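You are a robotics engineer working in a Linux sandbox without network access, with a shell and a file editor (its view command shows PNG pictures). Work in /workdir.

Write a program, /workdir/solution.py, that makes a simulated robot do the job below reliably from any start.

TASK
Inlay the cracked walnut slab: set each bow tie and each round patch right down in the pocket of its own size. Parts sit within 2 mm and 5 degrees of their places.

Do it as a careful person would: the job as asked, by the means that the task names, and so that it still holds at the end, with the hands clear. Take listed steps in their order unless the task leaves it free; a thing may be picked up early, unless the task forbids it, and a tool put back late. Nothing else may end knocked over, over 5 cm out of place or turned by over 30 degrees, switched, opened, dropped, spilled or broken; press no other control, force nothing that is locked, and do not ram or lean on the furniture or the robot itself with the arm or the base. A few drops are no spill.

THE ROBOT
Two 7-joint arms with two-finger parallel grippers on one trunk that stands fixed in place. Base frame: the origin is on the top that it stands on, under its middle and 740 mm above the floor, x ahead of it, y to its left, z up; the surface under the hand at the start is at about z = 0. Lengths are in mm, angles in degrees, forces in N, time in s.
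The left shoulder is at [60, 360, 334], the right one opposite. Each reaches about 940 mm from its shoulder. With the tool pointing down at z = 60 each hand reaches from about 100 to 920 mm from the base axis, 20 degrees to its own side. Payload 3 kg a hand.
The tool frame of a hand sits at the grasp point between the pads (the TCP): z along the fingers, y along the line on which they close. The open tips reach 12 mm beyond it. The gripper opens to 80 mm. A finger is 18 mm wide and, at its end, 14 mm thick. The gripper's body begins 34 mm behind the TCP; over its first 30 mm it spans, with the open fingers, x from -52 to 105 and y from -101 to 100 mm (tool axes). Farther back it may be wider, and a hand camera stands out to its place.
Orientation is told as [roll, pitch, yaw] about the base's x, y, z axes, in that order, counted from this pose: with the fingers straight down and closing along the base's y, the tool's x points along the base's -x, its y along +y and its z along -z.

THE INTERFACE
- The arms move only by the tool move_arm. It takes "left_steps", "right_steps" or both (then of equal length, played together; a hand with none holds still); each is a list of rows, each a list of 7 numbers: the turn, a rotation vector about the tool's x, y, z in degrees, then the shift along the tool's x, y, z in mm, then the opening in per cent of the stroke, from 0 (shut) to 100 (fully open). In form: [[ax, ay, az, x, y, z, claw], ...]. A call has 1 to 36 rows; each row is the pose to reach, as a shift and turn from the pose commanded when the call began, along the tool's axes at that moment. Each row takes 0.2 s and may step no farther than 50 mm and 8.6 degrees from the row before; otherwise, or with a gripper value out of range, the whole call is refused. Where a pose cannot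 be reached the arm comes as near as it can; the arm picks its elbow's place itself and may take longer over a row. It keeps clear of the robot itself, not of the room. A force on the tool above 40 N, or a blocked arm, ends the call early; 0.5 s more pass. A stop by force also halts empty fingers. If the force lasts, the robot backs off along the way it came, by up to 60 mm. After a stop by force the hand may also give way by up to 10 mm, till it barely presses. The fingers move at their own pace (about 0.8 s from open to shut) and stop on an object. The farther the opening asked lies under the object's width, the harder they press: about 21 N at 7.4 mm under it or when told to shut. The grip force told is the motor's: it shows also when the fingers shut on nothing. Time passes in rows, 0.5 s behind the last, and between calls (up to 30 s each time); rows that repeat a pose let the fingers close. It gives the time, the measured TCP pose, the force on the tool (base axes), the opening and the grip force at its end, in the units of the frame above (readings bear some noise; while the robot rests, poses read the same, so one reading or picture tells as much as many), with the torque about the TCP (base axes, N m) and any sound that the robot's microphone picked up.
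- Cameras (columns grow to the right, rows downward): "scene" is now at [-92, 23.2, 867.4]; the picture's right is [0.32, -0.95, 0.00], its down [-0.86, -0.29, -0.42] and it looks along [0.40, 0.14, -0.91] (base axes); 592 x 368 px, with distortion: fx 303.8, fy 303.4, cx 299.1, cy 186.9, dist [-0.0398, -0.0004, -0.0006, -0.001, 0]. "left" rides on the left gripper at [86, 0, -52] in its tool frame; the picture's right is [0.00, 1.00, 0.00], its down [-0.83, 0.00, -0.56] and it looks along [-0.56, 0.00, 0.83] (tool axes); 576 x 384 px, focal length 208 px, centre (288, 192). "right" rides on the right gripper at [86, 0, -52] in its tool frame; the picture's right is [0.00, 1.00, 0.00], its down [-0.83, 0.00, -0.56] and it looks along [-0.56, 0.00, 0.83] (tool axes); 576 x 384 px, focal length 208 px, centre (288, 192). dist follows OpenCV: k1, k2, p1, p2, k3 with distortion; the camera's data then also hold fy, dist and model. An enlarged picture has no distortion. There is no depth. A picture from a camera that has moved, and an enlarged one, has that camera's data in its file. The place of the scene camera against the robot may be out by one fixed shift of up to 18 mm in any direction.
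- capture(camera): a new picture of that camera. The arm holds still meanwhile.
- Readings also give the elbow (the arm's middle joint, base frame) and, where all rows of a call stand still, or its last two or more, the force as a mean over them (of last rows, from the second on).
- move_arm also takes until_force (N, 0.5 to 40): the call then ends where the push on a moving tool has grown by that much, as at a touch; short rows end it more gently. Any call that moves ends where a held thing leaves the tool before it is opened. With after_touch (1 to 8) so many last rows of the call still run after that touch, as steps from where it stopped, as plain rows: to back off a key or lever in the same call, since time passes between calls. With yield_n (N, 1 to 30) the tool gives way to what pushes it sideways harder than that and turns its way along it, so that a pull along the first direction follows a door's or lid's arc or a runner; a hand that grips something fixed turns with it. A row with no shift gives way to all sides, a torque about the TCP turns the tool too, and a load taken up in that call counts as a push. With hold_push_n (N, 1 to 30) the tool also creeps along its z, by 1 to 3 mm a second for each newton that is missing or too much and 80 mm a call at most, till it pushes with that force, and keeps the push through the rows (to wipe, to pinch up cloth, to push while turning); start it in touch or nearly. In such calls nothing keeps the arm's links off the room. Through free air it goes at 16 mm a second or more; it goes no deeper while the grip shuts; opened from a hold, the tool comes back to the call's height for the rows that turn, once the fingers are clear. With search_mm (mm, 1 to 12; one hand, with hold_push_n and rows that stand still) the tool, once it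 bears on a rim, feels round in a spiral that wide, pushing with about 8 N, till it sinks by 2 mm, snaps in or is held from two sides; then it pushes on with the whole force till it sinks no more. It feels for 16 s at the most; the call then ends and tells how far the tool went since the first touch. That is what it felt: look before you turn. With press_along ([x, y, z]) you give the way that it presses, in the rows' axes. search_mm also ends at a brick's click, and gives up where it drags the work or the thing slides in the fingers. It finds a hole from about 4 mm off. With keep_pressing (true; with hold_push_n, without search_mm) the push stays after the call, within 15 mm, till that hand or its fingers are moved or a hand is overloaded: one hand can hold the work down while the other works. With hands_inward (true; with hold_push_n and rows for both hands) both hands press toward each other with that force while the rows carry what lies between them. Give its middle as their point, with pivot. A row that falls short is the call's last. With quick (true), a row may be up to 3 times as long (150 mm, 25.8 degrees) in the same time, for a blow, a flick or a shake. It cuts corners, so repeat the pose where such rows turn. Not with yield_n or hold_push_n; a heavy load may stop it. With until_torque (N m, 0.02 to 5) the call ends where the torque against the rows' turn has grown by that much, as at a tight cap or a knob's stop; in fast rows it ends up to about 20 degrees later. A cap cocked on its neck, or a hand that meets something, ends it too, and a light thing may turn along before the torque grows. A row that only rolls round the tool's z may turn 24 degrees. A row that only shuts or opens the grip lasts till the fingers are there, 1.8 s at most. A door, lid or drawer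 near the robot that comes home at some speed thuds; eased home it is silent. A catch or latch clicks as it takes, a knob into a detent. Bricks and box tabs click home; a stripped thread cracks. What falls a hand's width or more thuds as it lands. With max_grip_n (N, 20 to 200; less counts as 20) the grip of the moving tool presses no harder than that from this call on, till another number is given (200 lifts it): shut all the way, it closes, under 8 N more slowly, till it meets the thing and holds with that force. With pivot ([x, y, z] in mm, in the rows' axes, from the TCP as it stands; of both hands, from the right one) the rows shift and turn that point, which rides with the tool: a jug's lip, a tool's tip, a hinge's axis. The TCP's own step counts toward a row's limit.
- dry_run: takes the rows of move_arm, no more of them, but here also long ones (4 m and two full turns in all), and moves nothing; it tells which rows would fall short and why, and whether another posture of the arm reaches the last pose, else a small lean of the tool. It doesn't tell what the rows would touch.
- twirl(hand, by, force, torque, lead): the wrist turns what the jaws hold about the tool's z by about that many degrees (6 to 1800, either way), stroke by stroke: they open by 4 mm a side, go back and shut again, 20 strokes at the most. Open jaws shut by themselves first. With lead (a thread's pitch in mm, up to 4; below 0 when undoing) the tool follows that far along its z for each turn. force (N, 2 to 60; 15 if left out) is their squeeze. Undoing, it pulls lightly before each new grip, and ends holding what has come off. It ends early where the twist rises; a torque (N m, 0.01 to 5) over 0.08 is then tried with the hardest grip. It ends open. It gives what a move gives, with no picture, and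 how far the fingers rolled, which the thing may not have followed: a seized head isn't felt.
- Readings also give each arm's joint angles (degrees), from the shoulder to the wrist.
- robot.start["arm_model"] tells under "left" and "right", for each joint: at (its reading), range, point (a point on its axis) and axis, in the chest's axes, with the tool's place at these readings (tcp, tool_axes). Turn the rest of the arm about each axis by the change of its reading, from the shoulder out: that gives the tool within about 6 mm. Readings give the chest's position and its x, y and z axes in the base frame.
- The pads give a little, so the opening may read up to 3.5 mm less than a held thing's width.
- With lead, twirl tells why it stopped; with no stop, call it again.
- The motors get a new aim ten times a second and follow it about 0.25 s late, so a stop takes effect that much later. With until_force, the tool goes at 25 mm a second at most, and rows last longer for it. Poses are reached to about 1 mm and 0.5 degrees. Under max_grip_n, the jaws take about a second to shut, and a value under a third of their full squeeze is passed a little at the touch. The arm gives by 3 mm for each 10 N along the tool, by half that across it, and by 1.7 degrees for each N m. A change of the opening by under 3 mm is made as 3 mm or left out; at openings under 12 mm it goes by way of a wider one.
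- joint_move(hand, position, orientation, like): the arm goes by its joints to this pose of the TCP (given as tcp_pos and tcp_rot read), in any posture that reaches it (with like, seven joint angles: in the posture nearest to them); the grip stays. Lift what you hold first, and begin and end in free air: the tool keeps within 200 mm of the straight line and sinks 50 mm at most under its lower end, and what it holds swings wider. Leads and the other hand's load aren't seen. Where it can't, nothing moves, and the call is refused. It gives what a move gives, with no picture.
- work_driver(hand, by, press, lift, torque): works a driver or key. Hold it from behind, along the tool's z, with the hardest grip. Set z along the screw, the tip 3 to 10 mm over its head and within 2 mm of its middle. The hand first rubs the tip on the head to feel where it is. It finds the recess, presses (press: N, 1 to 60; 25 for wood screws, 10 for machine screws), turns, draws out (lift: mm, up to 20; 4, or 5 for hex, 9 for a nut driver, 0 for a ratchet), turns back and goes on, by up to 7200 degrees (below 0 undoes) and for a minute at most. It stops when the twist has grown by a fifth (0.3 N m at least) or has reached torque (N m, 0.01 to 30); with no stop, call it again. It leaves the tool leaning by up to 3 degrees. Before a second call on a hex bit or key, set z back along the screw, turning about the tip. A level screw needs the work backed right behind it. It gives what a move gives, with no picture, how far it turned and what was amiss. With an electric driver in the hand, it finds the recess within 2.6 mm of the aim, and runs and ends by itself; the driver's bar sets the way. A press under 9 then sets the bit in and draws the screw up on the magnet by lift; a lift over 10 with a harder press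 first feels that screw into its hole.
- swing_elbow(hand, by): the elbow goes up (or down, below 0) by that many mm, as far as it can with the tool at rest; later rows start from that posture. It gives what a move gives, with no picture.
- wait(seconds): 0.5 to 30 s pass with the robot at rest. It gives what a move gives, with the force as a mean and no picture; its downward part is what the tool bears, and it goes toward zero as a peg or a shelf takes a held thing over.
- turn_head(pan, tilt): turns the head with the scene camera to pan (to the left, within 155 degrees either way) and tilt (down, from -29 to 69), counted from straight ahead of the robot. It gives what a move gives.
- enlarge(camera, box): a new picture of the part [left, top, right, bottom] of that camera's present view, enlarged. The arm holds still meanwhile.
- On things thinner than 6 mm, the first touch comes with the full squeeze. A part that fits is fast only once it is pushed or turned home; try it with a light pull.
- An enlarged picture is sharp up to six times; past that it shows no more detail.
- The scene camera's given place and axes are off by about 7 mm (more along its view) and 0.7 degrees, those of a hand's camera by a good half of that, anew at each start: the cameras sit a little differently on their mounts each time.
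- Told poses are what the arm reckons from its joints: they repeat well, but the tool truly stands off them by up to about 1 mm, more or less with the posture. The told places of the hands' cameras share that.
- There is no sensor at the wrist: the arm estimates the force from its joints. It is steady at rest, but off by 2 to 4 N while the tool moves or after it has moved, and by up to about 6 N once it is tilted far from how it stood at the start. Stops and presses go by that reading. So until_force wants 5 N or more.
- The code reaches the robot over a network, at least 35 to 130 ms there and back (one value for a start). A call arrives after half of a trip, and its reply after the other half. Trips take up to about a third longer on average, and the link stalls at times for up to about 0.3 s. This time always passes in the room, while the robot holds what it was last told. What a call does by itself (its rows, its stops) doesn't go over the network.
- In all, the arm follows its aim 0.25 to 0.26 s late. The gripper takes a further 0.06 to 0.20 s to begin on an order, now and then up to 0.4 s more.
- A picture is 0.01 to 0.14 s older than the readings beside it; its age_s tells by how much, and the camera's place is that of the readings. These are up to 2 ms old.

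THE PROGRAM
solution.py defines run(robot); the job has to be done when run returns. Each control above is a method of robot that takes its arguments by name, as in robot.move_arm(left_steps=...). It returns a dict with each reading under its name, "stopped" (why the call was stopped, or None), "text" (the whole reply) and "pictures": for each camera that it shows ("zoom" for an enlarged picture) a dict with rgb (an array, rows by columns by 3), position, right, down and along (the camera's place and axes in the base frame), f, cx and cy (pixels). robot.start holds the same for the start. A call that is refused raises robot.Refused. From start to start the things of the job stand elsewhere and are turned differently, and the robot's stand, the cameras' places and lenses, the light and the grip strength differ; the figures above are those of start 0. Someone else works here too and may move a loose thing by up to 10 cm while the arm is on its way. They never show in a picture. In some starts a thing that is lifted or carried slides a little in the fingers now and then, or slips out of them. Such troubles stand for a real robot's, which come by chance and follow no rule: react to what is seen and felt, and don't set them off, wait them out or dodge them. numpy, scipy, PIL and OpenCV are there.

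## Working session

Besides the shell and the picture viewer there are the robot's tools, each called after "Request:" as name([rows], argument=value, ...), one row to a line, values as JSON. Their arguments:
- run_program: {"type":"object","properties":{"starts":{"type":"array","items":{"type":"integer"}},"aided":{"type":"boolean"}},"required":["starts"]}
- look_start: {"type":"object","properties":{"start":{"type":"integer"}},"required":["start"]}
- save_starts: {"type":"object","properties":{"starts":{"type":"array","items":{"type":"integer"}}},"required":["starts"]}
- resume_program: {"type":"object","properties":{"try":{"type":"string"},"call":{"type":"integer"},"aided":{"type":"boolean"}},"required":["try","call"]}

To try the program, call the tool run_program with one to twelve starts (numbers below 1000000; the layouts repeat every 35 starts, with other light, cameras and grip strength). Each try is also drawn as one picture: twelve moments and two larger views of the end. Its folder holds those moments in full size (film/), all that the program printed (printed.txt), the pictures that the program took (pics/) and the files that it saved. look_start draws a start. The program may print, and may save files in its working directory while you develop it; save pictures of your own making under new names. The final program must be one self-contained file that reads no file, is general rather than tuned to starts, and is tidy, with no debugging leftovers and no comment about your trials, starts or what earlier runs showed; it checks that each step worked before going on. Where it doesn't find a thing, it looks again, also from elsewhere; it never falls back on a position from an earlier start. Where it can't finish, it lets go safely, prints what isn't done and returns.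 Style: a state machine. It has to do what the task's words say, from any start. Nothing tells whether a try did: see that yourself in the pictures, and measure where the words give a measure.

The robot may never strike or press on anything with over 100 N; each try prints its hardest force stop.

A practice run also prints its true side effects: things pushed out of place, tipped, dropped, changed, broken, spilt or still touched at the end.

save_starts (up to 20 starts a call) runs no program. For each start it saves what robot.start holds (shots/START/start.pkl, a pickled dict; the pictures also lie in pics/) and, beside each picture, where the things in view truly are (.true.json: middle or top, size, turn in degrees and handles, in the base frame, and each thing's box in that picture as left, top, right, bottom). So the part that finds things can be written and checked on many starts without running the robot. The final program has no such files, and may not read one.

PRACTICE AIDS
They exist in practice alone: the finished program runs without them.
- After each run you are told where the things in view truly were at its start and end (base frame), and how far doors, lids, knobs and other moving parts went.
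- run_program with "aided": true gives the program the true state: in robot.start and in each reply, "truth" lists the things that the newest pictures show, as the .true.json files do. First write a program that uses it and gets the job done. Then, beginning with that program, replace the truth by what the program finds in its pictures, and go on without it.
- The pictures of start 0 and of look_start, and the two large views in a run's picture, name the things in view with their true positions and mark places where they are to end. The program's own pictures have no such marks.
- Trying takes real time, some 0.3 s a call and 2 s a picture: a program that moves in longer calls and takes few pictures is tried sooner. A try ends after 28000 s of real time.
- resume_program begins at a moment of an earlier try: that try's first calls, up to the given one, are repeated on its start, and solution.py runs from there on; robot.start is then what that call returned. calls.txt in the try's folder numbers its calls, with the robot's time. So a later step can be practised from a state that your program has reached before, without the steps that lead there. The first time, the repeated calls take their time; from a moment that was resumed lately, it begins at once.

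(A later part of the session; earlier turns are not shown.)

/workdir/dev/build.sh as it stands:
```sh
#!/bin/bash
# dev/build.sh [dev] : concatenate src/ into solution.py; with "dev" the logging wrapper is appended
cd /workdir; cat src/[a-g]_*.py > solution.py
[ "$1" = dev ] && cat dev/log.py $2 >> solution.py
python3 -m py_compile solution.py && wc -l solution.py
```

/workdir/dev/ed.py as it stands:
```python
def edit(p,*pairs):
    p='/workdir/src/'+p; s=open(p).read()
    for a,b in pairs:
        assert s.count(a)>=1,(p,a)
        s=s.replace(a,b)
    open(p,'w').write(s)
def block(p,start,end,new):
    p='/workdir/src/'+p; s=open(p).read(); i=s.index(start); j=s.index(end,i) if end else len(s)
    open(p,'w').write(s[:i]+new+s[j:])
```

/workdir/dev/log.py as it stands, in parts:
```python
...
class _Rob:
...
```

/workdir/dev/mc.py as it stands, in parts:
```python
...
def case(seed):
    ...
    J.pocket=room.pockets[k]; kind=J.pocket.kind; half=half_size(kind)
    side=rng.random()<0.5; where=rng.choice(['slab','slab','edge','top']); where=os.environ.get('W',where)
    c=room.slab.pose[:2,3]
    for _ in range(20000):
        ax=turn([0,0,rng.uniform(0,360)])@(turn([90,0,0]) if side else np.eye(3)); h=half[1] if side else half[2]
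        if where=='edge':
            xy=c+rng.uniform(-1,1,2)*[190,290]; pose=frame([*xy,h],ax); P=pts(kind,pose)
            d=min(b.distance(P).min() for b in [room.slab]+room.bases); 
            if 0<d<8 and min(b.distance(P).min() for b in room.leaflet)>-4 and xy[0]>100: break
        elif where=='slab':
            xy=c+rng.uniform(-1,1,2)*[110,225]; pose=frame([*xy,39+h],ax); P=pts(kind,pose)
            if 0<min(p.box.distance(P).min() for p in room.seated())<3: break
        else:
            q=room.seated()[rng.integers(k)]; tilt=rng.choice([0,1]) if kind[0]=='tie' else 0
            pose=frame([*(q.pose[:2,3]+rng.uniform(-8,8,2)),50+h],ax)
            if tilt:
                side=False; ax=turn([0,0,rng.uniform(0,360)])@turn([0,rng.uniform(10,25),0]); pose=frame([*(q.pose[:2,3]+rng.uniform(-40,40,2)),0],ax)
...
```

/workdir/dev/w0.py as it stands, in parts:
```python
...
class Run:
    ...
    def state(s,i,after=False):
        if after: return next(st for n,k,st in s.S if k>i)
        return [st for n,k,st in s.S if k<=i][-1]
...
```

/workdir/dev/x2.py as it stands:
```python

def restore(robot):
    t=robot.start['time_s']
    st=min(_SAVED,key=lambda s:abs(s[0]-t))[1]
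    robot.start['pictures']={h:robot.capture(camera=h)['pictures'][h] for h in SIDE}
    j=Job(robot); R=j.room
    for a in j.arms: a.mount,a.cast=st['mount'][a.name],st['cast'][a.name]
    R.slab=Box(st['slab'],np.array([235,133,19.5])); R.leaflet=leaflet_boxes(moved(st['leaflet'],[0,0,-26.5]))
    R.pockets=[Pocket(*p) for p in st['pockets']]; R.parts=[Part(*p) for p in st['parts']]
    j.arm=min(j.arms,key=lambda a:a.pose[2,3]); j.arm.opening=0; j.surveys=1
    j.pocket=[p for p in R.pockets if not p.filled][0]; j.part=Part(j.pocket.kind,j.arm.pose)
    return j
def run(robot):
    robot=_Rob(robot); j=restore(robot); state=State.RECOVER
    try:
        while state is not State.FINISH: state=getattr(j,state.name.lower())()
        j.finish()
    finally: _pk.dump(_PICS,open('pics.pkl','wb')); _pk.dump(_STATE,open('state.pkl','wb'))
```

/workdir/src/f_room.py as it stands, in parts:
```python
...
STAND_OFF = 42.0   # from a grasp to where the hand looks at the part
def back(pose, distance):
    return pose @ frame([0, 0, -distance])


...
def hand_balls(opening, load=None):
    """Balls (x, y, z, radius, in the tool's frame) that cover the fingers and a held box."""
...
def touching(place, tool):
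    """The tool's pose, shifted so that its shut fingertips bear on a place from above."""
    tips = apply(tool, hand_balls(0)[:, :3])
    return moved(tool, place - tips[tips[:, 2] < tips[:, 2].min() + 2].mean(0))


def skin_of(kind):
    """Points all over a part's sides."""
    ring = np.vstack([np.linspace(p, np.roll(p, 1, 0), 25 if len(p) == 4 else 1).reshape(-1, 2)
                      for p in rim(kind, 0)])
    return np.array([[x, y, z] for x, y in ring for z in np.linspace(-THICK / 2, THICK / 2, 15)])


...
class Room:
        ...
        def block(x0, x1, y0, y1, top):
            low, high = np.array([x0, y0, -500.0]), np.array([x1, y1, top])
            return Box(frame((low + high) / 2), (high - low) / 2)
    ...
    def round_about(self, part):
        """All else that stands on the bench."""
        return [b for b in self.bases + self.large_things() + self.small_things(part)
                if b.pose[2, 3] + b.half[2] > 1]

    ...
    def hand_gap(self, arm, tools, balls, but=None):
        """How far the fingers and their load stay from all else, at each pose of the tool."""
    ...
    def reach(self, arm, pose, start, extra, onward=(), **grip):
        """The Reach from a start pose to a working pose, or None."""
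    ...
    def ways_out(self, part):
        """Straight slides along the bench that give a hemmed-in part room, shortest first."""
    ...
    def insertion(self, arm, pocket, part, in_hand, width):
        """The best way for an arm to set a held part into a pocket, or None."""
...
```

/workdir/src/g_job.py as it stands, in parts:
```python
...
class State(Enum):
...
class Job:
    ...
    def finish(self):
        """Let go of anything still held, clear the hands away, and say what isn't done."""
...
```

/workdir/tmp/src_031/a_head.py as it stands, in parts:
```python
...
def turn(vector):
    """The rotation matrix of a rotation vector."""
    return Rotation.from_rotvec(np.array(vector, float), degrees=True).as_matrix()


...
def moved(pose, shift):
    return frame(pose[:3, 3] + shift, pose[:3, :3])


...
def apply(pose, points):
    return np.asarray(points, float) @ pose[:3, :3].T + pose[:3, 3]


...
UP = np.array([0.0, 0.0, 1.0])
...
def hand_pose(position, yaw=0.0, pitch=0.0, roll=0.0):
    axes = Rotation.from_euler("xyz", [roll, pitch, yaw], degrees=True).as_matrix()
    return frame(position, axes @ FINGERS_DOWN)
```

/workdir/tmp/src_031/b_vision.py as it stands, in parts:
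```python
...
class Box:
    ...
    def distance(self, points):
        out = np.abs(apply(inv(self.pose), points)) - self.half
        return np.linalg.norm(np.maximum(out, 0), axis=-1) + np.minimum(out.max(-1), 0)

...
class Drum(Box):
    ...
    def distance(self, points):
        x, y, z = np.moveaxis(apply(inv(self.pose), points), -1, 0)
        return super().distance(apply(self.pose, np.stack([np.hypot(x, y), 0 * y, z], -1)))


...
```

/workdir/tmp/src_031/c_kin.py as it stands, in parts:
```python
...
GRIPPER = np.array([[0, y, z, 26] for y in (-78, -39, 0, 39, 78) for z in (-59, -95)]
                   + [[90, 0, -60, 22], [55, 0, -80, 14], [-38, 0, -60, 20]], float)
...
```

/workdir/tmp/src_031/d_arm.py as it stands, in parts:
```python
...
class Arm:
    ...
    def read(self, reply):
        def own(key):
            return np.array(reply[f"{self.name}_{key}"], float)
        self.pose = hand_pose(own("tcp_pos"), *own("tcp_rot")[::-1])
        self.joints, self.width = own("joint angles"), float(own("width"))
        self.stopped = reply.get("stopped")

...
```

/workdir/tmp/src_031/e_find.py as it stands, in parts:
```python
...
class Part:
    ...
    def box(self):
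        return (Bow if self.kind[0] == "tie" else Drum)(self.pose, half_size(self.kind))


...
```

```bash
cd /workdir; cat > tmp/e.py <<'EOF'
exec(open('/workdir/dev/ed.py').read())
block('f_room.py','    def ways_out(self','    def insertion(self','''    def ways_out(self, part):
        """Straight slides along the bench that give a hemmed-in part room, shortest first."""
        skin, boxes, found = apply(part.pose, skin_of(part.kind))[::14], self.round_about(part), []
        for bearing in np.arange(0, 360, 1.5):
            shifts = np.arange(0, 450, 15)[:, None] * turn([0, 0, bearing])[:, 0]
            gaps = np.array([box.distance(skin + shifts[:, None]).min(1) for box in boxes])
            clear = np.logical_and.accumulate((gaps > np.minimum(gaps[:, :1], 1) - 1).all(0))
            found += list(shifts[clear & (gaps.min(0) > 35)][:1])
        return sorted(found, key=np.linalg.norm)

    def slide(self, part):
        """A Reach that bears on a hemmed-in part's top and draws it into the open, or None."""
        top = part.pose[:3, 3] + (part.box.half @ np.abs(part.pose[2, :3])) * UP
        balls, ways = np.vstack([hand_balls(0), GRIPPER]), []
        for arm, aside, pitch, yaw in product(self.arms, (0, -5, 5), range(-35, 36, 7),
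                                              range(0, 360, 30)):
            pose = touching(top + turn([0, 0, yaw]) @ [aside, 0, 0], hand_pose(top, yaw, pitch))
            gap = self.hand_gap(arm, pose, balls, but=part)[0]
            cost = 6 * abs(aside) + abs(pitch) + 8 * max(8 - gap, 0)
            ways.append(gap > 2 and self.reach(arm, pose, back(pose, STAND_OFF), cost))
        ways = sorted(filter(None, ways), key=lambda way: way.cost)[:12]
        for shift, way in product(self.ways_out(part), ways):
            onward = [moved(way.pose, share * shift) for share in np.linspace(0, 1, 12)]
            if self.hand_gap(way.arm, onward, balls, but=part).min() > 2:
                whole = self.reach(way.arm, way.pose, way.start, way.cost, onward, part=part)
                if whole:
                    return whole
        return None

''')
EOF
python3 tmp/e.py; sed -i "s/for b in room.leaflet)>-4/for b in room.leaflet)>-3 and (inv(_lf(room.leaflet))@[*xy,0,1])[1]>96/" dev/mc.py; sed -i '2a def _lf(b): return upright([*(b[0].pose[:2,3]+b[1].pose[:2,3])/2,0],90+wrap(yaw_of(b[0].pose)-90,180))' dev/mc.py; time W=edge python3 dev/mc.py "range(160)"
```

```text
('edge', 'flat', 'round') {'ok': 48, 'none': 5}
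('edge', 'flat', 'tie') {'ok': 38}
('edge', 'side', 'round') {'ok': 29, 'drag': 3, 'none': 4}
('edge', 'side', 'tie') {'ok': 24, 'drag': 6, 'none': 3}
10 edge side ('round', 20) none 0 [154.0, -159.0] 50 [360.0, 160.0] None 5.0
28 edge flat ('round', 20) none 0 [-151.0, -229.0] -34 [310.0, -190.0] None 4.9
31 edge side ('round', 20) none 0 [151.0, 198.0] -117 [310.0, 110.0] None 4.6
36 edge side ('tie', 72) drag 49 [165.0, -164.0] -123 [310.0, -190.0] ('right', [14.0, -104.0], -150, 0, [-5.0, 10.0, 5.0, 153.0, -3.0, 17.0, -27.0]) 5.4
37 edge flat ('round', 30) none 0 [149.0, 174.0] 75 [360.0, 160.0] None 4.1
38 edge side ('tie', 48) drag 495 [-139.0, -247.0] 174 [360.0, -140.0] ('right', [2.0, -45.0], 30, 14, [-19.0, 15.0, 30.0, 160.0, 149.0, -23.0, 11.0]) 4.6
46 edge side ('round', 20) drag 105 [145.0, -0.0] -91 [360.0, 160.0] ('left', [28.0, 269.0], 180, 7, [29.0, 18.0, -5.0, 144.0, -7.0, 12.0, 31.0]) 5.3
64 edge flat ('round', 20) none 0 [143.0, -159.0] -167 [360.0, 160.0] None 5.9
75 edge side ('tie', 60) none 0 [-169.0, -253.0] 31 [310.0, -190.0] None 3.4
79 edge side ('round', 20) none 0 [152.0, 230.0] -30 [310.0, -190.0] None 5.2
85 edge side ('tie', 72) drag 657 [-162.0, 214.0] -114 [360.0, 160.0] ('left', [7.0, 90.0], 30, 21, [7.0, 19.0, -29.0, 157.0, -157.0, -30.0, -15.0]) 2.9
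103 edge side ('tie', 60) drag 183 [156.0, 131.0] 80 [310.0, 110.0] ('left', [-13.0, 255.0], 180, 14, [41.0, 13.0, -20.0, 159.0, 9.0, -5.0, 13.0]) 4.6
107 edge side ('round', 30) drag 145 [147.0, 222.0] -100 [310.0, -190.0] ('right', [-3.0, 120.0], 180, 14, [44.0, 23.0, -0.0, 131.0, -33.0, 18.0, 75.0]) 5.7
111 edge side ('tie', 72) drag 9 [-159.0, -188.0] 73 [360.0, 160.0] ('left', [-30.0, 1.0], 120, 0, [73.0, 10.0, -2.0, 153.0, 1.0, 17.0, 9.0]) 16.3
113 edge side ('tie', 72) drag 5 [155.0, 207.0] 75 [360.0, 160.0] ('left', [36.0, 26.0], 180, 0, [-0.0, 14.0, -0.0, 146.0, 0.0, 20.0, -1.0]) 9.4
123 edge side ('round', 30) drag 163 [148.0, -155.0] -90 [360.0, 160.0] ('right', [32.0, -68.0], -120, 14, [29.0, 26.0, 9.0, 130.0, 7.0, 11.0, -29.0]) 10.4
128 edge side ('round', 30) none 0 [-185.0, 182.0] -101 [360.0, 160.0] None 4.0
131 edge flat ('round', 30) none 0 [-185.0, 224.0] -106 [360.0, 160.0] None 4.0
142 edge side ('tie', 72) none 0 [-171.0, 202.0] -64 [360.0, 160.0] None 2.7
149 edge side ('tie', 72) none 0 [-188.0, 133.0] -146 [360.0, 160.0] None 2.7
159 edge flat ('round', 25) none 0 [-152.0, -240.0] 122 [310.0, -190.0] None 4.8
max time 20.5
real	5m7.851s
user	9m56.651s
sys	0m10.255s
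```

```bash
cd /workdir; cat > dev/x4.py <<'EOF'

def run(robot):
    robot=_Rob(robot); j=restore(robot); state=State.RECOVER; j.rounds=1; pk=j.pocket; n=0
    try:
        while state is not State.FINISH and not pk.filled and n<40: state=getattr(j,state.name.lower())(); n+=1
        j.finish()
    finally: _pk.dump(_PICS,open('pics.pkl','wb')); _pk.dump(_STATE,open('state.pkl','wb'))
EOF
dev/build.sh dev "tmp/states.py dev/x2.py dev/x4.py"
```

```text
2199 solution.py
```

Request:
resume_program(try="028_start49", call=118)

```text
start 49: the program ran to its end; ended at 250 s after 44 calls; force stops 0; side effects: none; picture: runs/032_start49/film.png
truly, at the start (base frame, mm): maple bow tie middle [320.0, -275.0, 11.0], turned -99.0 degrees; maple bow tie middle [223.0, 378.0, 11.0], turned -104.0 degrees; maple bow tie middle [388.0, 387.0, 11.0], turned -61.0 degrees; maple bow tie middle [563.0, -228.0, 11.0], turned -123.0 degrees; maple bow tie middle [195.0, -270.0, 11.0], turned -119.0 degrees; maple bow tie middle [502.0, 381.0, 11.0], turned -67.0 degrees; maple bow tie middle [297.0, 370.0, 11.0], turned -131.0 degrees; maple bow tie middle [401.0, -254.0, 11.0], turned -68.0 degrees; round red patch middle [328.0, 479.0, 11.0], turned -103.0 degrees; round red patch middle [360.0, -418.0, 11.0], turned -65.0 degrees; round red patch middle [387.0, -320.0, 11.0], turned -7.0 degrees; round red patch middle [429.0, 476.0, 11.0], turned 53.0 degrees; round red patch middle [248.0, 501.0, 11.0], turned 107.0 degrees; leaflet middle [665.0, 40.0, 133.0], turned -91.0 degrees
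truly, at the end (base frame, mm): maple bow tie middle [354.0, 257.0, 40.0], turned 4.0 degrees; maple bow tie middle [366.0, 198.0, 40.0], turned -8.0 degrees; maple bow tie middle [455.0, 371.0, 11.0], turned -62.0 degrees; maple bow tie middle [563.0, -228.0, 11.0], turned -123.0 degrees; maple bow tie middle [195.0, -270.0, 11.0], turned -119.0 degrees; maple bow tie middle [502.0, 381.0, 11.0], turned -67.0 degrees; maple bow tie middle [297.0, 370.0, 11.0], turned -131.0 degrees; maple bow tie middle [401.0, -254.0, 11.0], turned -68.0 degrees; round red patch middle [328.0, 479.0, 11.0], turned -103.0 degrees; round red patch middle [360.0, -418.0, 11.0], turned -65.0 degrees; round red patch middle [387.0, -320.0, 11.0], turned -7.0 degrees; round red patch middle [429.0, 476.0, 11.0], turned 53.0 degrees; round red patch middle [248.0, 501.0, 11.0], turned 107.0 degrees
```

```bash
cd /workdir; cat runs/032_start49/log.txt | cut -c1-220
```

```text
#1 capture left pic0
#2 capture right pic1
== RECOVER ('tie', 84)
#3 t177.7 joint l  [439.9, 252.6, 281.0] [-0.1, 30.0, -45.2] F [1.4, -0.6, 1.7] w 0.0 q [22, -6, -1, 131, -12, 83, -19] 
#4 t179.5 move_ l  [439.9, 252.6, 280.8] [-0.1, 30.1, -45.1] F [1.3, -0.5, 1.6] w 79.6 q [22, -6, -1, 131, -12, 83, -19] 
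#5 enlarge left pic2
  strays [] leaflet [667.9, 49.4, 26.5, 89.0]
  parts 12 [(84, [550.3, 167.2, 10.5, -87.8]), (72, [562.4, -228.0, 10.6, 57.1]), (72, [454.1, 372.2, 10.4, -61.3]), (60, [500.8, 382.8, 10.4, -66.9]), (60, [194.0, -270.1, 10.5, 61.3]), (48, [400.1, -254.3, 10.3, -68.7]
== CHOOSE ('tie', 84)
  cpu 5.0
== DRAW_OUT ('tie', 84)
#6 t187.3 joint l  [507.3, 190.3, 156.7] [5.9, 8.0, -23.3] F [0.6, 0.4, 0.2] w 79.6 q [29, 8, -6, 136, -7, 44, 4] 
#7 t189.0 joint l  [545.7, 167.4, 76.0] [-0.1, -14.1, 0.2] F [1.0, 0.3, -1.2] w 79.6 q [38, 22, -15, 140, -2, 5, 27] 
#8 t190.8 move_ l  [545.6, 167.0, 75.9] [0.0, -14.2, 0.1] F [0.3, 0.3, -0.9] w 0.0 q [38, 22, -15, 140, -2, 5, 27] 
#9 t192.9 move_ l {'until_force': 10} [555.7, 167.2, 41.0] [-0.1, -13.6, 0.2] F [0.6, -0.5, -1.1] w 0.0 q [34, 29, -12, 137, -1, 2, 26] 
#10 t194.6 move_ l {'until_force': 6} [556.6, 167.3, 34.9] [0.0, -14.1, -0.4] F [-0.1, -0.2, 0.4] w 0.0 q [34, 30, -12, 137, -1, 1, 26] ['stopped in row 5 (left hand): the force on the tool changed by as much as was aske
#11 t195.8 move_ l {'hold_push_n': 6, 'press_along': [0.24361501178602252, -1.0842021724855044e-19, 0.9698720152847469]} [556.8, 167.2, 34.8] [0.0, -14.1, -0.4] F [-1.6, 0.7, 6.6] w 0.0 q [34, 30, -12, 137, -1, 1, 26] 
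#12 t207.2 move_ l {'until_force': 10} [563.4, 436.9, 35.2] [0.0, -14.2, -0.4] F [0.7, -2.9, 6.4] w 0.0 q [-18, 28, 6, 141, -13, -3, 0] 
#13 t208.2 move_ l  [552.3, 437.6, 72.7] [0.0, -14.1, -0.4] F [0.2, 0.4, -0.3] w 0.0 q [-22, 20, 10, 145, -12, 1, -1] 
84 mm bow tie: was hemmed in
== RECOVER ('tie', 84)
#14 t210.2 joint l  [579.9, 427.2, 126.6] [5.5, 7.7, -25.4] F [1.0, -0.2, 0.7] w 0.0 q [-11, 17, 5, 130, -16, 39, -18] 
#15 t211.9 joint l  [575.9, 418.7, 241.8] [-0.2, 29.9, -44.9] F [0.1, -0.8, 2.0] w 0.0 q [1, 13, 0, 114, -21, 76, -35] 
#16 t213.8 move_ l  [576.0, 418.6, 241.7] [-0.2, 30.0, -44.9] F [0.3, -0.5, 2.4] w 79.8 q [1, 13, 0, 114, -21, 76, -35] 
#17 enlarge left pic3
  strays [] leaflet [667.9, 49.4, 26.5, 89.0]
  parts 12 [(84, [556.7, 436.6, 10.4, -88.3]), (72, [562.4, -228.0, 10.6, 57.1]), (72, [454.4, 371.9, 10.5, -61.5]), (60, [501.0, 382.3, 10.4, -66.6]), (60, [194.0, -270.1, 10.5, 61.3]), (48, [400.1, -254.3, 10.3, -68.7]
== CHOOSE ('tie', 84)
  way left [556.7, 436.6, 23.4, 91.7] tilt 0 cost 28 w 17.4 33.4 taker None
== APPROACH ('tie', 84)
#18 t216.3 joint l  [575.9, 414.7, 137.0] [-8.7, 10.8, -70.4] F [-0.4, -0.9, 1.6] w 79.8 q [-4, 18, 0, 125, -10, 49, -66] 
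#19 t217.9 joint l  [556.2, 436.4, 65.9] [0.2, 0.1, -88.4] F [0.5, -0.6, -0.6] w 79.8 q [-10, 22, 1, 136, -1, 22, -96] 
#20 t219.4 move_ l  [556.4, 436.2, 65.7] [0.1, 0.1, -88.4] F [0.6, -0.6, -0.3] w 32.9 q [-10, 22, 1, 136, -1, 22, -96] 
#21 enlarge left pic4
  fit fit_part [556.8 436.2  10.6] -88.5 seen 1.0 agree 1.0
== PICK ('tie', 84)
#22 t220.9 move_ l {'until_force': 10} [556.5, 436.5, 49.2] [0.1, 0.1, -88.4] F [0.6, -1.1, 0.1] w 32.9 q [-10, 24, 1, 136, -1, 20, -96] 
#23 t222.5 move_ l {'until_force': 10} [556.8, 435.4, 22.9] [-0.2, -0.2, -88.4] F [0.7, -1.5, 0.6] w 32.9 q [-10, 28, 1, 134, -1, 18, -96] 
#24 t223.8 move_ l  [556.8, 435.3, 23.0] [-0.2, -0.2, -88.4] F [0.9, -1.6, 0.8] w 16.6 q [-10, 28, 1, 134, -1, 17, -96] 
#25 t225.0 move_ l  [556.9, 437.2, 65.1] [-0.3, -0.2, -88.4] F [1.5, -0.6, -0.9] w 16.3 q [-11, 22, 2, 136, -1, 23, -96] 
#26 enlarge left pic5
  fit measure_in_hand [556.2 437.8  52.8] -88.4 seen 0.62 agree 1.0
  inhand [ 0.6 -0.6 12.3] [-0.005 -0.    -1.   ]
== CARRY ('tie', 84)
#27 t226.7 joint l  [535.8, 363.1, 75.9] [-0.3, 0.3, -68.8] F [0.3, 0.0, -0.7] w 16.3 q [0, 17, -1, 141, 0, 22, -69] 
#28 t228.2 joint l  [503.5, 296.0, 85.3] [0.3, 0.2, -48.7] F [0.4, 0.2, -0.6] w 16.3 q [11, 13, -3, 147, 1, 20, -41] 
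#29 t229.7 joint l  [461.0, 239.0, 93.0] [0.1, 0.0, -28.4] F [1.2, -0.9, -1.1] w 16.3 q [20, 8, -3, 153, 1, 19, -12] 
#30 t231.2 joint l  [410.6, 193.0, 99.2] [-0.1, -0.1, -8.5] F [0.4, -1.1, -1.2] w 16.3 q [28, 3, -2, 158, 1, 18, 16] 
== AIM ('tie', 84)
#31 enlarge left pic6
  fit measure_in_hand [409.4 193.5  86.7] -8.5 seen 0.62 agree 0.92
#32 enlarge left pic7
  fit fit_pocket [365.2 198.8  39.1] -8.0 seen 0.71 agree 0.98
  inhand [ 1.3  0.4 12.5] [-0.006 -0.002 -1.   ]
  pocket [365.2, 198.8, 39.0, -8.0] goal [366.3, 198.3, 52.0, 172.1]
== INSERT ('tie', 84)
#33 t232.8 move_ l  [366.8, 197.8, 81.2] [0.0, -0.6, -7.4] F [-0.3, -1.0, -0.9] w 16.3 q [29, 3, -1, 165, -1, 11, 21] 
#34 t234.1 move_ l {'until_force': 12} [366.3, 198.0, 69.1] [-0.1, -0.1, -8.1] F [1.4, -1.0, -0.3] w 16.3 q [28, 6, 0, 165, 0, 10, 19] 
#35 t236.1 move_ l {'until_force': 7} [366.6, 198.1, 51.8] [0.0, -0.6, -8.0] F [-0.5, 0.2, -0.1] w 16.6 q [29, 10, -1, 164, 0, 5, 20] ['stopped in row 6 (left hand): the force on the tool changed by as much as was asked;
#36 t237.3 wait r {'seconds': 0.6} [489.9, -620.0, 429.6] [0.1, -0.1, -30.0] F [1.1, -0.9, -0.3] w 80.0 q [-28, -11, -3, 116, 0, 74, -1] 
#37 t238.8 move_ l  [366.6, 198.0, 51.8] [0.0, -0.6, -8.0] F [-0.2, 0.0, -0.5] w 26.5 q [29, 10, -1, 164, 0, 5, 20] 
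#38 t240.0 move_ l  [366.1, 198.3, 78.0] [0.0, -0.6, -8.0] F [-0.5, -0.7, -1.2] w 26.5 q [29, 3, -1, 166, -1, 11, 21] 
== PRESS ('tie', 84)
#39 t241.4 move_ l  [366.1, 198.3, 77.9] [0.0, -0.6, -8.0] F [-0.5, -0.7, -1.2] w 0.0 q [29, 3, -1, 166, -1, 11, 21] 
#40 t244.1 move_ l {'until_force': 8} [366.4, 198.6, 62.4] [0.0, -0.6, -7.9] F [0.8, -0.9, -0.4] w 0.0 q [29, 7, -1, 165, -1, 7, 20] ['stopped in row 10 (left hand): the force on the tool changed by as much as was asked;
#41 t245.1 move_ l  [365.5, 198.7, 94.2] [0.0, -0.7, -8.0] F [1.0, -1.1, -1.6] w 0.0 q [29, -1, -1, 166, -1, 14, 21] 
== FINISH ('tie', 84)
#42 t246.5 joint l  [491.2, 299.8, 179.5] [0.2, -0.4, 4.7] F [0.8, -1.2, -0.4] w 0.0 q [8, -4, 0, 149, 0, 34, 13] 
#43 t248.6 joint l  [540.8, 457.7, 295.7] [0.3, -0.1, 17.1] F [-0.3, -0.5, 0.6] w 0.0 q [-10, -7, -2, 133, -1, 54, 6] 
#44 t250.0 joint l  [490.3, 619.6, 429.7] [-0.2, 0.1, 29.9] F [0.3, -1.6, -0.7] w 0.0 q [-28, -11, -2, 116, 0, 75, -1] 
Not seated: 72 mm bow tie, 72 mm bow tie, 60 mm bow tie, 60 mm bow tie, 48 mm bow tie, 48 mm bow tie, 35 mm round patch, 30 mm round patch, 25 mm round patch, 20 mm round patch, 20 mm round patch
```

```bash
cd /workdir; awk 'length>100{print FILENAME": "FNR}' src/*.py; dev/build.sh dev; cp -r src tmp/src_033
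```

```text
2171 solution.py
```

Request:
run_program(starts=[65,66,69,70,71,72,73,74,75,76,77,84])

```text
start 65: the program ran to its end; ended at 753 s after 534 calls; force stops 0; side effects: none; picture: runs/033_start65/film.png
truly, at the start (base frame, mm): maple bow tie middle [269.0, -550.0, 11.0], turned -98.0 degrees; maple bow tie middle [111.0, 5.0, 11.0], turned -60.0 degrees; maple bow tie middle [354.0, 142.0, 11.0], turned -90.0 degrees; maple bow tie middle [530.0, -481.0, 11.0], turned -55.0 degrees; maple bow tie middle [407.0, 147.0, 11.0], turned -112.0 degrees; maple bow tie middle [233.0, 107.0, 11.0], turned -103.0 degrees; maple bow tie middle [407.0, -493.0, 11.0], turned -74.0 degrees; round red patch middle [161.0, 159.0, 11.0], turned -85.0 degrees; round red patch middle [337.0, -587.0, 11.0], turned 23.0 degrees; round red patch middle [213.0, 165.0, 11.0], turned 67.0 degrees; round red patch middle [177.0, 277.0, 11.0], turned 172.0 degrees; leaflet middle [610.0, -89.0, 133.0], turned -84.0 degrees; cracked walnut slab middle [310.0, -190.0, 21.0], turned -90.0 degrees
truly, at the end (base frame, mm): maple bow tie middle [304.0, 7.0, 40.0], turned -176.0 degrees; maple bow tie middle [316.0, -52.0, 40.0], turned 172.0 degrees; maple bow tie middle [324.0, -162.0, 40.0], turned -5.0 degrees; maple bow tie middle [319.0, -108.0, 40.0], turned 7.0 degrees; maple bow tie middle [337.0, -216.0, 40.0], turned 10.0 degrees; maple bow tie middle [338.0, -268.0, 40.0], turned -12.0 degrees; maple bow tie middle [336.0, -366.0, 40.0], turned 165.0 degrees; maple bow tie middle [334.0, -318.0, 40.0], turned 8.0 degrees; round red patch middle [232.0, -60.0, 40.0], turned -56.0 degrees; round red patch middle [384.0, -325.0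, 40.0], turned 158.0 degrees; round red patch middle [242.0, -240.0, 40.0], turned -127.0 degrees; round red patch middle [240.0, -380.0, 40.0], turned 157.0 degrees; round red patch middle [393.0, -85.0, 40.0], turned -128.0 degrees; cracked walnut slab middle [310.0, -190.0, 21.0], turned -90.0 degrees; leaflet middle [610.0, -89.0, 133.0], turned -84.0 degrees; foot holder middle [457.0, 760.0, 11.0], turned -90.0 degrees

start 66: the program ran to its end; ended at 848 s after 611 calls; force stops 0; side effects: none; picture: runs/033_start66/film.png
truly, at the start (base frame, mm): maple bow tie middle [313.0, -282.0, 11.0], turned -110.0 degrees; maple bow tie middle [214.0, 398.0, 11.0], turned -132.0 degrees; maple bow tie middle [387.0, 372.0, 11.0], turned -81.0 degrees; maple bow tie middle [561.0, -171.0, 11.0], turned -93.0 degrees; maple bow tie middle [140.0, -164.0, 11.0], turned 63.0 degrees; maple bow tie middle [449.0, 418.0, 11.0], turned -68.0 degrees; maple bow tie middle [317.0, 382.0, 11.0], turned -77.0 degrees; maple bow tie middle [451.0, -267.0, 11.0], turned -108.0 degrees; round red patch middle [324.0, 446.0, 11.0], turned -98.0 degrees; round red patch middle [168.0, -256.0, 11.0], turned -157.0 degrees; round red patch middle [384.0, -334.0, 11.0], turned -23.0 degrees; round red patch middle [444.0, 349.0, 11.0], turned 81.0 degrees; round red patch middle [389.0, 506.0, 11.0], turned 74.0 degrees; leaflet middle [654.0, 153.0, 133.0], turned -84.0 degrees; cracked walnut slab middle [360.0, 60.0, 21.0], turned -90.0 degrees
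truly, at the end (base frame, mm):

start 69: the program ran to its end; ended at 898 s after 580 calls; force stops 1, the hardest at 40 N; side effects: none; picture: runs/033_start69/film.png
truly, at the start (base frame, mm): maple bow tie middle [288.0, -570.0, 11.0], turned -94.0 degrees; maple bow tie middle [123.0, 21.0, 11.0], turned -113.0 degrees; maple bow tie middle [344.0, 115.0, 11.0], turned -82.0 degrees; maple bow tie middle [420.0, -520.0, 11.0], turned -72.0 degrees; maple bow tie middle [430.0, 108.0, 11.0], turned -95.0 degrees; maple bow tie middle [285.0, 157.0, 11.0], turned -102.0 degrees; round red patch middle [196.0, 121.0, 11.0], turned -99.0 degrees; round red patch middle [356.0, -578.0, 11.0], turned 0.0 degrees; round red patch middle [301.0, 258.0, 11.0], turned 40.0 degrees; round red patch middle [180.0, 271.0, 11.0], turned -7.0 degrees; leaflet middle [573.0, -155.0, 133.0], turned -90.0 degrees; cracked walnut slab middle [310.0, -190.0, 21.0], turned -90.0 degrees
truly, at the end (base frame, mm): maple bow tie middle [304.0, 7.0, 40.0], turned -176.0 degrees; maple bow tie middle [316.0, -52.0, 40.0], turned 172.0 degrees; maple bow tie middle [324.0, -162.0, 40.0], turned 175.0 degrees; maple bow tie middle [319.0, -108.0, 40.0], turned 7.0 degrees; maple bow tie middle [338.0, -268.0, 40.0], turned -12.0 degrees; maple bow tie middle [337.0, -216.0, 40.0], turned -170.0 degrees; maple bow tie middle [336.0, -366.0, 40.0], turned 165.0 degrees; maple bow tie middle [334.0, -318.0, 40.0], turned -172.0 degrees; round red patch middle [232.0, -60.0, 40.0], turned -10.0 degrees; round red patch middle [384.0, -325.0, 40.0], turned 64.0 degrees; round red patch middle [242.0, -240.0, 40.0], turned 91.0 degrees; round red patch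 middle [240.0, -380.0, 40.0], turned 100.0 degrees; round red patch middle [393.0, -85.0, 40.0], turned 113.0 degrees; cracked walnut slab middle [310.0, -190.0, 21.0], turned -90.0 degrees; leaflet middle [573.0, -155.0, 133.0], turned -90.0 degrees; foot holder middle [457.0, 760.0, 11.0], turned -90.0 degrees

start 70: the program ran to its end; ended at 729 s after 489 calls; force stops 0; side effects: none; picture: runs/033_start70/film.png
truly, at the start (base frame, mm): maple bow tie middle [329.0, -156.0, 11.0], turned -85.0 degrees; maple bow tie middle [385.0, 467.0, 11.0], turned -55.0 degrees; maple bow tie middle [495.0, -174.0, 11.0], turned -90.0 degrees; maple bow tie middle [155.0, -148.0, 11.0], turned -109.0 degrees; maple bow tie middle [462.0, 475.0, 11.0], turned 71.0 degrees; maple bow tie middle [304.0, 474.0, 11.0], turned -118.0 degrees; maple bow tie middle [404.0, -157.0, 11.0], turned -92.0 degrees; round red patch middle [311.0, 557.0, 11.0], turned -74.0 degrees; round red patch middle [270.0, -202.0, 11.0], turned -70.0 degrees; round red patch middle [449.0, -121.0, 11.0], turned 15.0 degrees; round red patch middle [411.0, 552.0, 11.0], turned 71.0 degrees; leaflet middle [611.0, 248.0, 133.0], turned -90.0 degrees; cracked walnut slab middle [360.0, 160.0, 21.0], turned -90.0 degrees
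truly, at the end (base frame, mm): maple bow tie middle [354.0, 357.0, 40.0], turned -176.0 degrees; maple bow tie middle [366.0, 298.0, 40.0], turned -8.0 degrees; maple bow tie middle [370.0, 242.0, 40.0], turned 7.0 degrees; maple bow tie middle [374.0, 188.0, 40.0], turned -5.0 degrees; maple bow tie middle [387.0, 134.0, 40.0], turned -170.0 degrees; maple bow tie middle [388.0, 82.0, 40.0], turned 168.0 degrees; maple bow tie middle [384.0, 32.0, 40.0], turned 8.0 degrees; maple bow tie middle [386.0, -16.0, 40.0], turned 165.0 degrees; round red patch middle [282.0, 290.0, 40.0], turned -11.0 degrees; round red patch middle [434.0, 25.0, 40.0], turned -100.0 degrees; round red patch middle [292.0, 110.0, 40.0], turned 13.0 degrees; round red patch middle [290.0, -30.0, 40.0], turned 102.0 degrees; round red patch middle [443.0, 265.0, 40.0], turned 81.0 degrees; cracked walnut slab middle [360.0, 160.0, 21.0], turned -90.0 degrees; leaflet middle [611.0, 248.0, 133.0], turned -90.0 degrees

start 71: the program ran to its end; ended at 713 s after 504 calls; force stops 0; side effects: none; picture: runs/033_start71/film.png
truly, at the start (base frame, mm): maple bow tie middle [342.0, -177.0, 11.0], turned -91.0 degrees; maple bow tie middle [393.0, 465.0, 11.0], turned -95.0 degrees; maple bow tie middle [502.0, -175.0, 11.0], turned -82.0 degrees; maple bow tie middle [131.0, -99.0, 11.0], turned -118.0 degrees; maple bow tie middle [508.0, 490.0, 11.0], turned -81.0 degrees; maple bow tie middle [287.0, 491.0, 11.0], turned -113.0 degrees; maple bow tie middle [405.0, -146.0, 11.0], turned -71.0 degrees; round red patch middle [288.0, 552.0, 11.0], turned -89.0 degrees; round red patch middle [143.0, -206.0, 11.0], turned -31.0 degrees; round red patch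 middle [288.0, -145.0, 11.0], turned 40.0 degrees; round red patch middle [372.0, 584.0, 11.0], turned 25.0 degrees; round red patch middle [279.0, 631.0, 11.0], turned -178.0 degrees; leaflet middle [627.0, 98.0, 133.0], turned -90.0 degrees; cracked walnut slab middle [360.0, 160.0, 21.0], turned -90.0 degrees
truly, at the end (base frame, mm): maple bow tie middle [354.0, 357.0, 40.0], turned -176.0 degrees; maple bow tie middle [366.0, 298.0, 40.0], turned -8.0 degrees; maple bow tie middle [369.0, 242.0, 40.0], turned 7.0 degrees; maple bow tie middle [374.0, 188.0, 40.0], turned -5.0 degrees; maple bow tie middle [387.0, 134.0, 40.0], turned -170.0 degrees; maple bow tie middle [389.0, 82.0, 40.0], turned 168.0 degrees; maple bow tie middle [384.0, 32.0, 40.0], turned -172.0 degrees; maple bow tie middle [386.0, -16.0, 40.0], turned 165.0 degrees; round red patch middle [282.0, 290.0, 40.0], turned -28.0 degrees; round red patch middle [434.0, 25.0, 40.0], turned 88.0 degrees; round red patch middle [292.0, 110.0, 40.0], turned -80.0 degrees; round red patch middle [290.0, -30.0, 40.0], turned -95.0 degrees; round red patch middle [443.0, 265.0, 40.0], turned 155.0 degrees; cracked walnut slab middle [360.0, 160.0, 21.0], turned -90.0 degrees; leaflet middle [627.0, 98.0, 133.0], turned -90.0 degrees

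start 72: the program ran to its end; ended at 705 s after 480 calls; force stops 0; side effects: none; picture: runs/033_start72/film.png
truly, at the start (base frame, mm): maple bow tie middle [282.0, -532.0, 11.0], turned -82.0 degrees; maple bow tie middle [119.0, 63.0, 11.0], turned -121.0 degrees; maple bow tie middle [462.0, 121.0, 11.0], turned -97.0 degrees; maple bow tie middle [401.0, -533.0, 11.0], turned -94.0 degrees; maple bow tie middle [327.0, 121.0, 11.0], turned -70.0 degrees; maple bow tie middle [210.0, 109.0, 11.0], turned 93.0 degrees; maple bow tie middle [353.0, -496.0, 11.0], turned -84.0 degrees; round red patch middle [244.0, 226.0, 11.0], turned -84.0 degrees; round red patch middle [474.0, -584.0, 11.0], turned 31.0 degrees; round red patch middle [427.0, 229.0, 11.0], turned 61.0 degrees; round red patch middle [252.0, 302.0, 11.0], turned -163.0 degrees; leaflet middle [584.0, -170.0, 133.0], turned -89.0 degrees; cracked walnut slab middle [310.0, -190.0, 21.0], turned -90.0 degrees
truly, at the end (base frame, mm): maple bow tie middle [304.0, 7.0, 40.0], turned -176.0 degrees; maple bow tie middle [316.0, -52.0, 40.0], turned -8.0 degrees; maple bow tie middle [324.0, -162.0, 40.0], turned -5.0 degrees; maple bow tie middle [319.0, -108.0, 40.0], turned -173.0 degrees; maple bow tie middle [337.0, -216.0, 40.0], turned -170.0 degrees; maple bow tie middle [338.0, -268.0, 40.0], turned 168.0 degrees; maple bow tie middle [336.0, -366.0, 40.0], turned 165.0 degrees; maple bow tie middle [334.0, -318.0, 40.0], turned -172.0 degrees; round red patch middle [232.0, -60.0, 40.0], turned -84.0 degrees; round red patch middle [384.0, -325.0, 40.0], turned 59.0 degrees; round red patch middle [242.0, -240.0, 40.0], turned -151.0 degrees; round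 red patch middle [240.0, -380.0, 40.0], turned 121.0 degrees; round red patch middle [393.0, -85.0, 40.0], turned 106.0 degrees; cracked walnut slab middle [310.0, -190.0, 21.0], turned -90.0 degrees; leaflet middle [584.0, -170.0, 133.0], turned -89.0 degrees; foot holder middle [457.0, 760.0, 11.0], turned -90.0 degrees

start 73: the program ran to its end; ended at 705 s after 525 calls; force stops 0; side effects: none; picture: runs/033_start73/film.png
truly, at the start (base frame, mm): maple bow tie middle [280.0, -529.0, 11.0], turned -102.0 degrees; maple bow tie middle [108.0, 46.0, 11.0], turned -79.0 degrees; maple bow tie middle [334.0, 122.0, 11.0], turned -77.0 degrees; maple bow tie middle [405.0, -519.0, 11.0], turned -116.0 degrees; maple bow tie middle [393.0, 139.0, 11.0], turned -111.0 degrees; maple bow tie middle [283.0, 152.0, 11.0], turned -89.0 degrees; maple bow tie middle [340.0, -492.0, 11.0], turned -80.0 degrees; round red patch middle [194.0, 150.0, 11.0], turned -73.0 degrees; round red patch middle [278.0, -617.0, 11.0], turned 26.0 degrees; round red patch middle [421.0, 216.0, 11.0], turned 73.0 degrees; round red patch middle [127.0, 160.0, 11.0], turned 126.0 degrees; leaflet middle [593.0, -110.0, 133.0], turned -83.0 degrees; cracked walnut slab middle [310.0, -190.0, 21.0], turned -90.0 degrees
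truly, at the end (base frame, mm): maple bow tie middle [304.0, 7.0, 40.0], turned 4.0 degrees; maple bow tie middle [316.0, -52.0, 40.0], turned -8.0 degrees; maple bow tie middle [319.0, -108.0, 40.0], turned -173.0 degrees; maple bow tie middle [324.0, -162.0, 40.0], turned 175.0 degrees; maple bow tie middle [338.0, -268.0, 40.0], turned -12.0 degrees; maple bow tie middle [337.0, -216.0, 40.0], turned 10.0 degrees; maple bow tie middle [336.0, -366.0, 40.0], turned -15.0 degrees; maple bow tie middle [334.0, -318.0, 40.0], turned -172.0 degrees; round red patch middle [232.0, -60.0, 40.0], turned -43.0 degrees; round red patch middle [384.0, -325.0, 40.0], turned -97.0 degrees; round red patch middle [242.0, -240.0, 40.0], turned 56.0 degrees; round red patch middle [240.0, -380.0, 40.0], turned 133.0 degrees; round red patch middle [393.0, -85.0, 40.0], turned -143.0 degrees; cracked walnut slab middle [310.0, -190.0, 21.0], turned -90.0 degrees; leaflet middle [593.0, -110.0, 133.0], turned -83.0 degrees; foot holder middle [457.0, 760.0, 11.0], turned -90.0 degrees

start 74: the program ran to its end; ended at 807 s after 539 calls; force stops 0; side effects: none; picture: runs/033_start74/film.png
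truly, at the start (base frame, mm): maple bow tie middle [313.0, -355.0, 11.0], turned -84.0 degrees; maple bow tie middle [218.0, 293.0, 11.0], turned -75.0 degrees; maple bow tie middle [379.0, 295.0, 11.0], turned -94.0 degrees; maple bow tie middle [440.0, -404.0, 11.0], turned -83.0 degrees; maple bow tie middle [147.0, -246.0, 11.0], turned -93.0 degrees; maple bow tie middle [516.0, 304.0, 11.0], turned -76.0 degrees; maple bow tie middle [286.0, 284.0, 11.0], turned -93.0 degrees; maple bow tie middle [387.0, -359.0, 11.0], turned -84.0 degrees; round red patch middle [328.0, 345.0, 11.0], turned -93.0 degrees; round red patch middle [299.0, -477.0, 11.0], turned 139.0 degrees; round red patch middle [434.0, -324.0, 11.0], turned 24.0 degrees; round red patch middle [466.0, 308.0, 11.0], turned 66.0 degrees; round red patch middle [249.0, 386.0, 11.0], turned -24.0 degrees; leaflet middle [659.0, 35.0, 133.0], turned -88.0 degrees; cracked walnut slab middle [360.0, -40.0, 21.0], turned -90.0 degrees
truly, at the end (base frame, mm): maple bow tie middle [354.0, 157.0, 40.0], turned -176.0 degrees; maple bow tie middle [366.0, 98.0, 40.0], turned -8.0 degrees; maple bow tie middle [369.0, 42.0, 40.0], turned 7.0 degrees; maple bow tie middle [374.0, -12.0, 40.0], turned 175.0 degrees; maple bow tie middle [389.0, -118.0, 40.0], turned -12.0 degrees; maple bow tie middle [387.0, -66.0, 40.0], turned -170.0 degrees; maple bow tie middle [384.0, -168.0, 40.0], turned -172.0 degrees; maple bow tie middle [386.0, -216.0, 40.0], turned 165.0 degrees; round red patch middle [282.0, 90.0, 40.0], turned -64.0 degrees; round red patch middle [434.0, -175.0, 40.0], turned 169.0 degrees; round red patch middle [292.0, -90.0, 40.0], turned -66.0 degrees; round red patch middle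 [290.0, -230.0, 40.0], turned -84.0 degrees; round red patch middle [443.0, 65.0, 40.0], turned -24.0 degrees; cracked walnut slab middle [360.0, -40.0, 21.0], turned -90.0 degrees; leaflet middle [659.0, 35.0, 133.0], turned -88.0 degrees

start 75: the program ran to its end; ended at 664 s after 459 calls; force stops 0; side effects: none; picture: runs/033_start75/film.png
truly, at the start (base frame, mm): maple bow tie middle [341.0, -172.0, 11.0], turned -86.0 degrees; maple bow tie middle [402.0, 461.0, 11.0], turned -84.0 degrees; maple bow tie middle [501.0, -158.0, 11.0], turned -76.0 degrees; maple bow tie middle [206.0, -141.0, 11.0], turned -60.0 degrees; maple bow tie middle [469.0, 460.0, 11.0], turned -78.0 degrees; maple bow tie middle [345.0, 460.0, 11.0], turned -83.0 degrees; maple bow tie middle [280.0, -152.0, 11.0], turned -85.0 degrees; round red patch middle [320.0, 563.0, 11.0], turned -94.0 degrees; round red patch middle [134.0, -97.0, 11.0], turned -10.0 degrees; round red patch middle [457.0, -252.0, 11.0], turned -16.0 degrees; round red patch middle [390.0, 531.0, 11.0], turned 93.0 degrees; leaflet middle [622.0, 211.0, 133.0], turned -91.0 degrees; cracked walnut slab middle [360.0, 160.0, 21.0], turned -90.0 degrees
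truly, at the end (base frame, mm): maple bow tie middle [354.0, 357.0, 40.0], turned -176.0 degrees; maple bow tie middle [366.0, 298.0, 40.0], turned 172.0 degrees; maple bow tie middle [369.0, 242.0, 40.0], turned 7.0 degrees; maple bow tie middle [374.0, 188.0, 40.0], turned -5.0 degrees; maple bow tie middle [387.0, 134.0, 40.0], turned 10.0 degrees; maple bow tie middle [388.0, 82.0, 40.0], turned 168.0 degrees; maple bow tie middle [386.0, -16.0, 40.0], turned 165.0 degrees; maple bow tie middle [384.0, 32.0, 40.0], turned -172.0 degrees; round red patch middle [282.0, 290.0, 40.0], turned 116.0 degrees; round red patch middle [434.0, 25.0, 40.0], turned 141.0 degrees; round red patch middle [292.0, 110.0, 40.0], turned -47.0 degrees; round red patch middle [290.0, -30.0, 40.0], turned -57.0 degrees; round red patch middle [443.0, 265.0, 40.0], turned 168.0 degrees; cracked walnut slab middle [360.0, 160.0, 21.0], turned -90.0 degrees; leaflet middle [622.0, 211.0, 133.0], turned -91.0 degrees

start 76: the program ran to its end; ended at 636 s after 472 calls; force stops 0; side effects: none; picture: runs/033_start76/film.png
truly, at the start (base frame, mm): maple bow tie middle [202.0, -162.0, 11.0], turned -91.0 degrees; maple bow tie middle [373.0, 463.0, 11.0], turned -83.0 degrees; maple bow tie middle [559.0, -125.0, 11.0], turned -90.0 degrees; maple bow tie middle [323.0, -187.0, 11.0], turned -81.0 degrees; maple bow tie middle [528.0, 482.0, 11.0], turned -65.0 degrees; maple bow tie middle [421.0, 449.0, 11.0], turned -105.0 degrees; maple bow tie middle [474.0, -158.0, 11.0], turned -75.0 degrees; round red patch middle [267.0, 548.0, 11.0], turned -94.0 degrees; round red patch middle [150.0, -254.0, 11.0], turned 99.0 degrees; round red patch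 middle [278.0, -185.0, 11.0], turned -100.0 degrees; round red patch middle [403.0, 529.0, 11.0], turned 95.0 degrees; round red patch middle [305.0, 600.0, 11.0], turned -88.0 degrees; leaflet middle [644.0, 190.0, 133.0], turned -89.0 degrees
truly, at the end (base frame, mm): maple bow tie middle [354.0, 357.0, 40.0], turned 4.0 degrees; maple bow tie middle [366.0, 298.0, 40.0], turned -8.0 degrees; maple bow tie middle [369.0, 242.0, 40.0], turned 7.0 degrees; maple bow tie middle [374.0, 188.0, 40.0], turned -5.0 degrees; maple bow tie middle [387.0, 134.0, 40.0], turned -170.0 degrees; maple bow tie middle [388.0, 82.0, 40.0], turned 168.0 degrees; maple bow tie middle [384.0, 32.0, 40.0], turned -172.0 degrees; maple bow tie middle [386.0, -16.0, 40.0], turned 165.0 degrees; round red patch middle [282.0, 290.0, 40.0], turned -35.0 degrees; round red patch middle [434.0, 25.0, 40.0], turned -113.0 degrees; round red patch middle [292.0, 110.0, 40.0], turned 140.0 degrees; round red patch middle [290.0, -30.0, 40.0], turned -145.0 degrees; round red patch middle [443.0, 265.0, 40.0], turned -58.0 degrees; cracked walnut slab middle [360.0, 160.0, 21.0], turned -90.0 degrees; leaflet middle [644.0, 190.0, 133.0], turned -89.0 degrees

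start 77: the program ran to its end; ended at 755 s after 531 calls; force stops 0; side effects: none; picture: runs/033_start77/film.png
truly, at the start (base frame, mm): maple bow tie middle [333.0, -358.0, 11.0], turned -95.0 degrees; maple bow tie middle [201.0, 283.0, 11.0], turned -81.0 degrees; maple bow tie middle [385.0, 278.0, 11.0], turned -76.0 degrees; maple bow tie middle [461.0, -370.0, 11.0], turned -106.0 degrees; maple bow tie middle [175.0, -274.0, 11.0], turned -54.0 degrees; maple bow tie middle [491.0, 300.0, 11.0], turned -69.0 degrees; maple bow tie middle [307.0, 276.0, 11.0], turned -93.0 degrees; maple bow tie middle [392.0, -333.0, 11.0], turned -82.0 degrees; round red patch middle [332.0, 367.0, 11.0], turned -87.0 degrees; round red patch middle [281.0, -445.0, 11.0], turned -36.0 degrees; round red patch middle [435.0, -439.0, 11.0], turned 8.0 degrees; round red patch middle [393.0, 393.0, 11.0], turned 55.0 degrees; round red patch middle [254.0, 291.0, 11.0], turned -71.0 degrees; leaflet middle [624.0, -35.0, 133.0], turned -89.0 degrees; cracked walnut slab middle [360.0, -40.0, 21.0], turned -90.0 degrees
truly, at the end (base frame, mm): maple bow tie middle [354.0, 157.0, 40.0], turned 4.0 degrees; maple bow tie middle [366.0, 98.0, 40.0], turned -8.0 degrees; maple bow tie middle [369.0, 42.0, 40.0], turned 7.0 degrees; maple bow tie middle [374.0, -12.0, 40.0], turned -5.0 degrees; maple bow tie middle [388.0, -118.0, 40.0], turned 168.0 degrees; maple bow tie middle [387.0, -66.0, 40.0], turned -170.0 degrees; maple bow tie middle [384.0, -168.0, 40.0], turned -172.0 degrees; maple bow tie middle [386.0, -216.0, 40.0], turned 165.0 degrees; round red patch middle [282.0, 90.0, 40.0], turned 65.0 degrees; round red patch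 middle [434.0, -175.0, 40.0], turned 177.0 degrees; round red patch middle [292.0, -90.0, 40.0], turned -113.0 degrees; round red patch middle [290.0, -230.0, 40.0], turned -155.0 degrees; round red patch middle [443.0, 65.0, 40.0], turned 169.0 degrees; cracked walnut slab middle [360.0, -40.0, 21.0], turned -90.0 degrees; leaflet middle [624.0, -35.0, 133.0], turned -89.0 degrees

start 84: the program ran to its end; ended at 708 s after 499 calls; force stops 0; side effects: none; picture: runs/033_start84/film.png
truly, at the start (base frame, mm): maple bow tie middle [320.0, -275.0, 11.0], turned -99.0 degrees; maple bow tie middle [223.0, 378.0, 11.0], turned -104.0 degrees; maple bow tie middle [388.0, 387.0, 11.0], turned -61.0 degrees; maple bow tie middle [563.0, -228.0, 11.0], turned -123.0 degrees; maple bow tie middle [195.0, -270.0, 11.0], turned -119.0 degrees; maple bow tie middle [502.0, 381.0, 11.0], turned -67.0 degrees; maple bow tie middle [297.0, 370.0, 11.0], turned -131.0 degrees; maple bow tie middle [401.0, -254.0, 11.0], turned -68.0 degrees; round red patch middle [328.0, 479.0, 11.0], turned -103.0 degrees; round red patch middle [360.0, -418.0, 11.0], turned -65.0 degrees; round red patch middle [387.0, -320.0, 11.0], turned -7.0 degrees; round red patch middle [429.0, 476.0, 11.0], turned 53.0 degrees; leaflet middle [665.0, 40.0, 133.0], turned -91.0 degrees; cracked walnut slab middle [360.0, 60.0, 21.0], turned -90.0 degrees
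truly, at the end (base frame, mm): maple bow tie middle [354.0, 257.0, 40.0], turned 4.0 degrees; maple bow tie middle [366.0, 198.0, 40.0], turned -8.0 degrees; maple bow tie middle [369.0, 142.0, 40.0], turned 7.0 degrees; maple bow tie middle [374.0, 88.0, 40.0], turned -5.0 degrees; maple bow tie middle [387.0, 34.0, 40.0], turned -170.0 degrees; maple bow tie middle [389.0, -18.0, 40.0], turned 168.0 degrees; maple bow tie middle [384.0, -68.0, 40.0], turned -172.0 degrees; maple bow tie middle [386.0, -116.0, 40.0], turned 165.0 degrees; round red patch middle [282.0, 190.0, 40.0], turned -163.0 degrees; round red patch middle [434.0, -75.0, 40.0], turned -35.0 degrees; round red patch middle [292.0, 10.0, 40.0], turned 173.0 degrees; round red patch middle [290.0, -130.0, 40.0], turned -156.0 degrees; round red patch middle [443.0, 165.0, 40.0], turned 167.0 degrees; cracked walnut slab middle [360.0, 60.0, 21.0], turned -90.0 degrees; leaflet middle [665.0, 40.0, 133.0], turned -91.0 degrees
```

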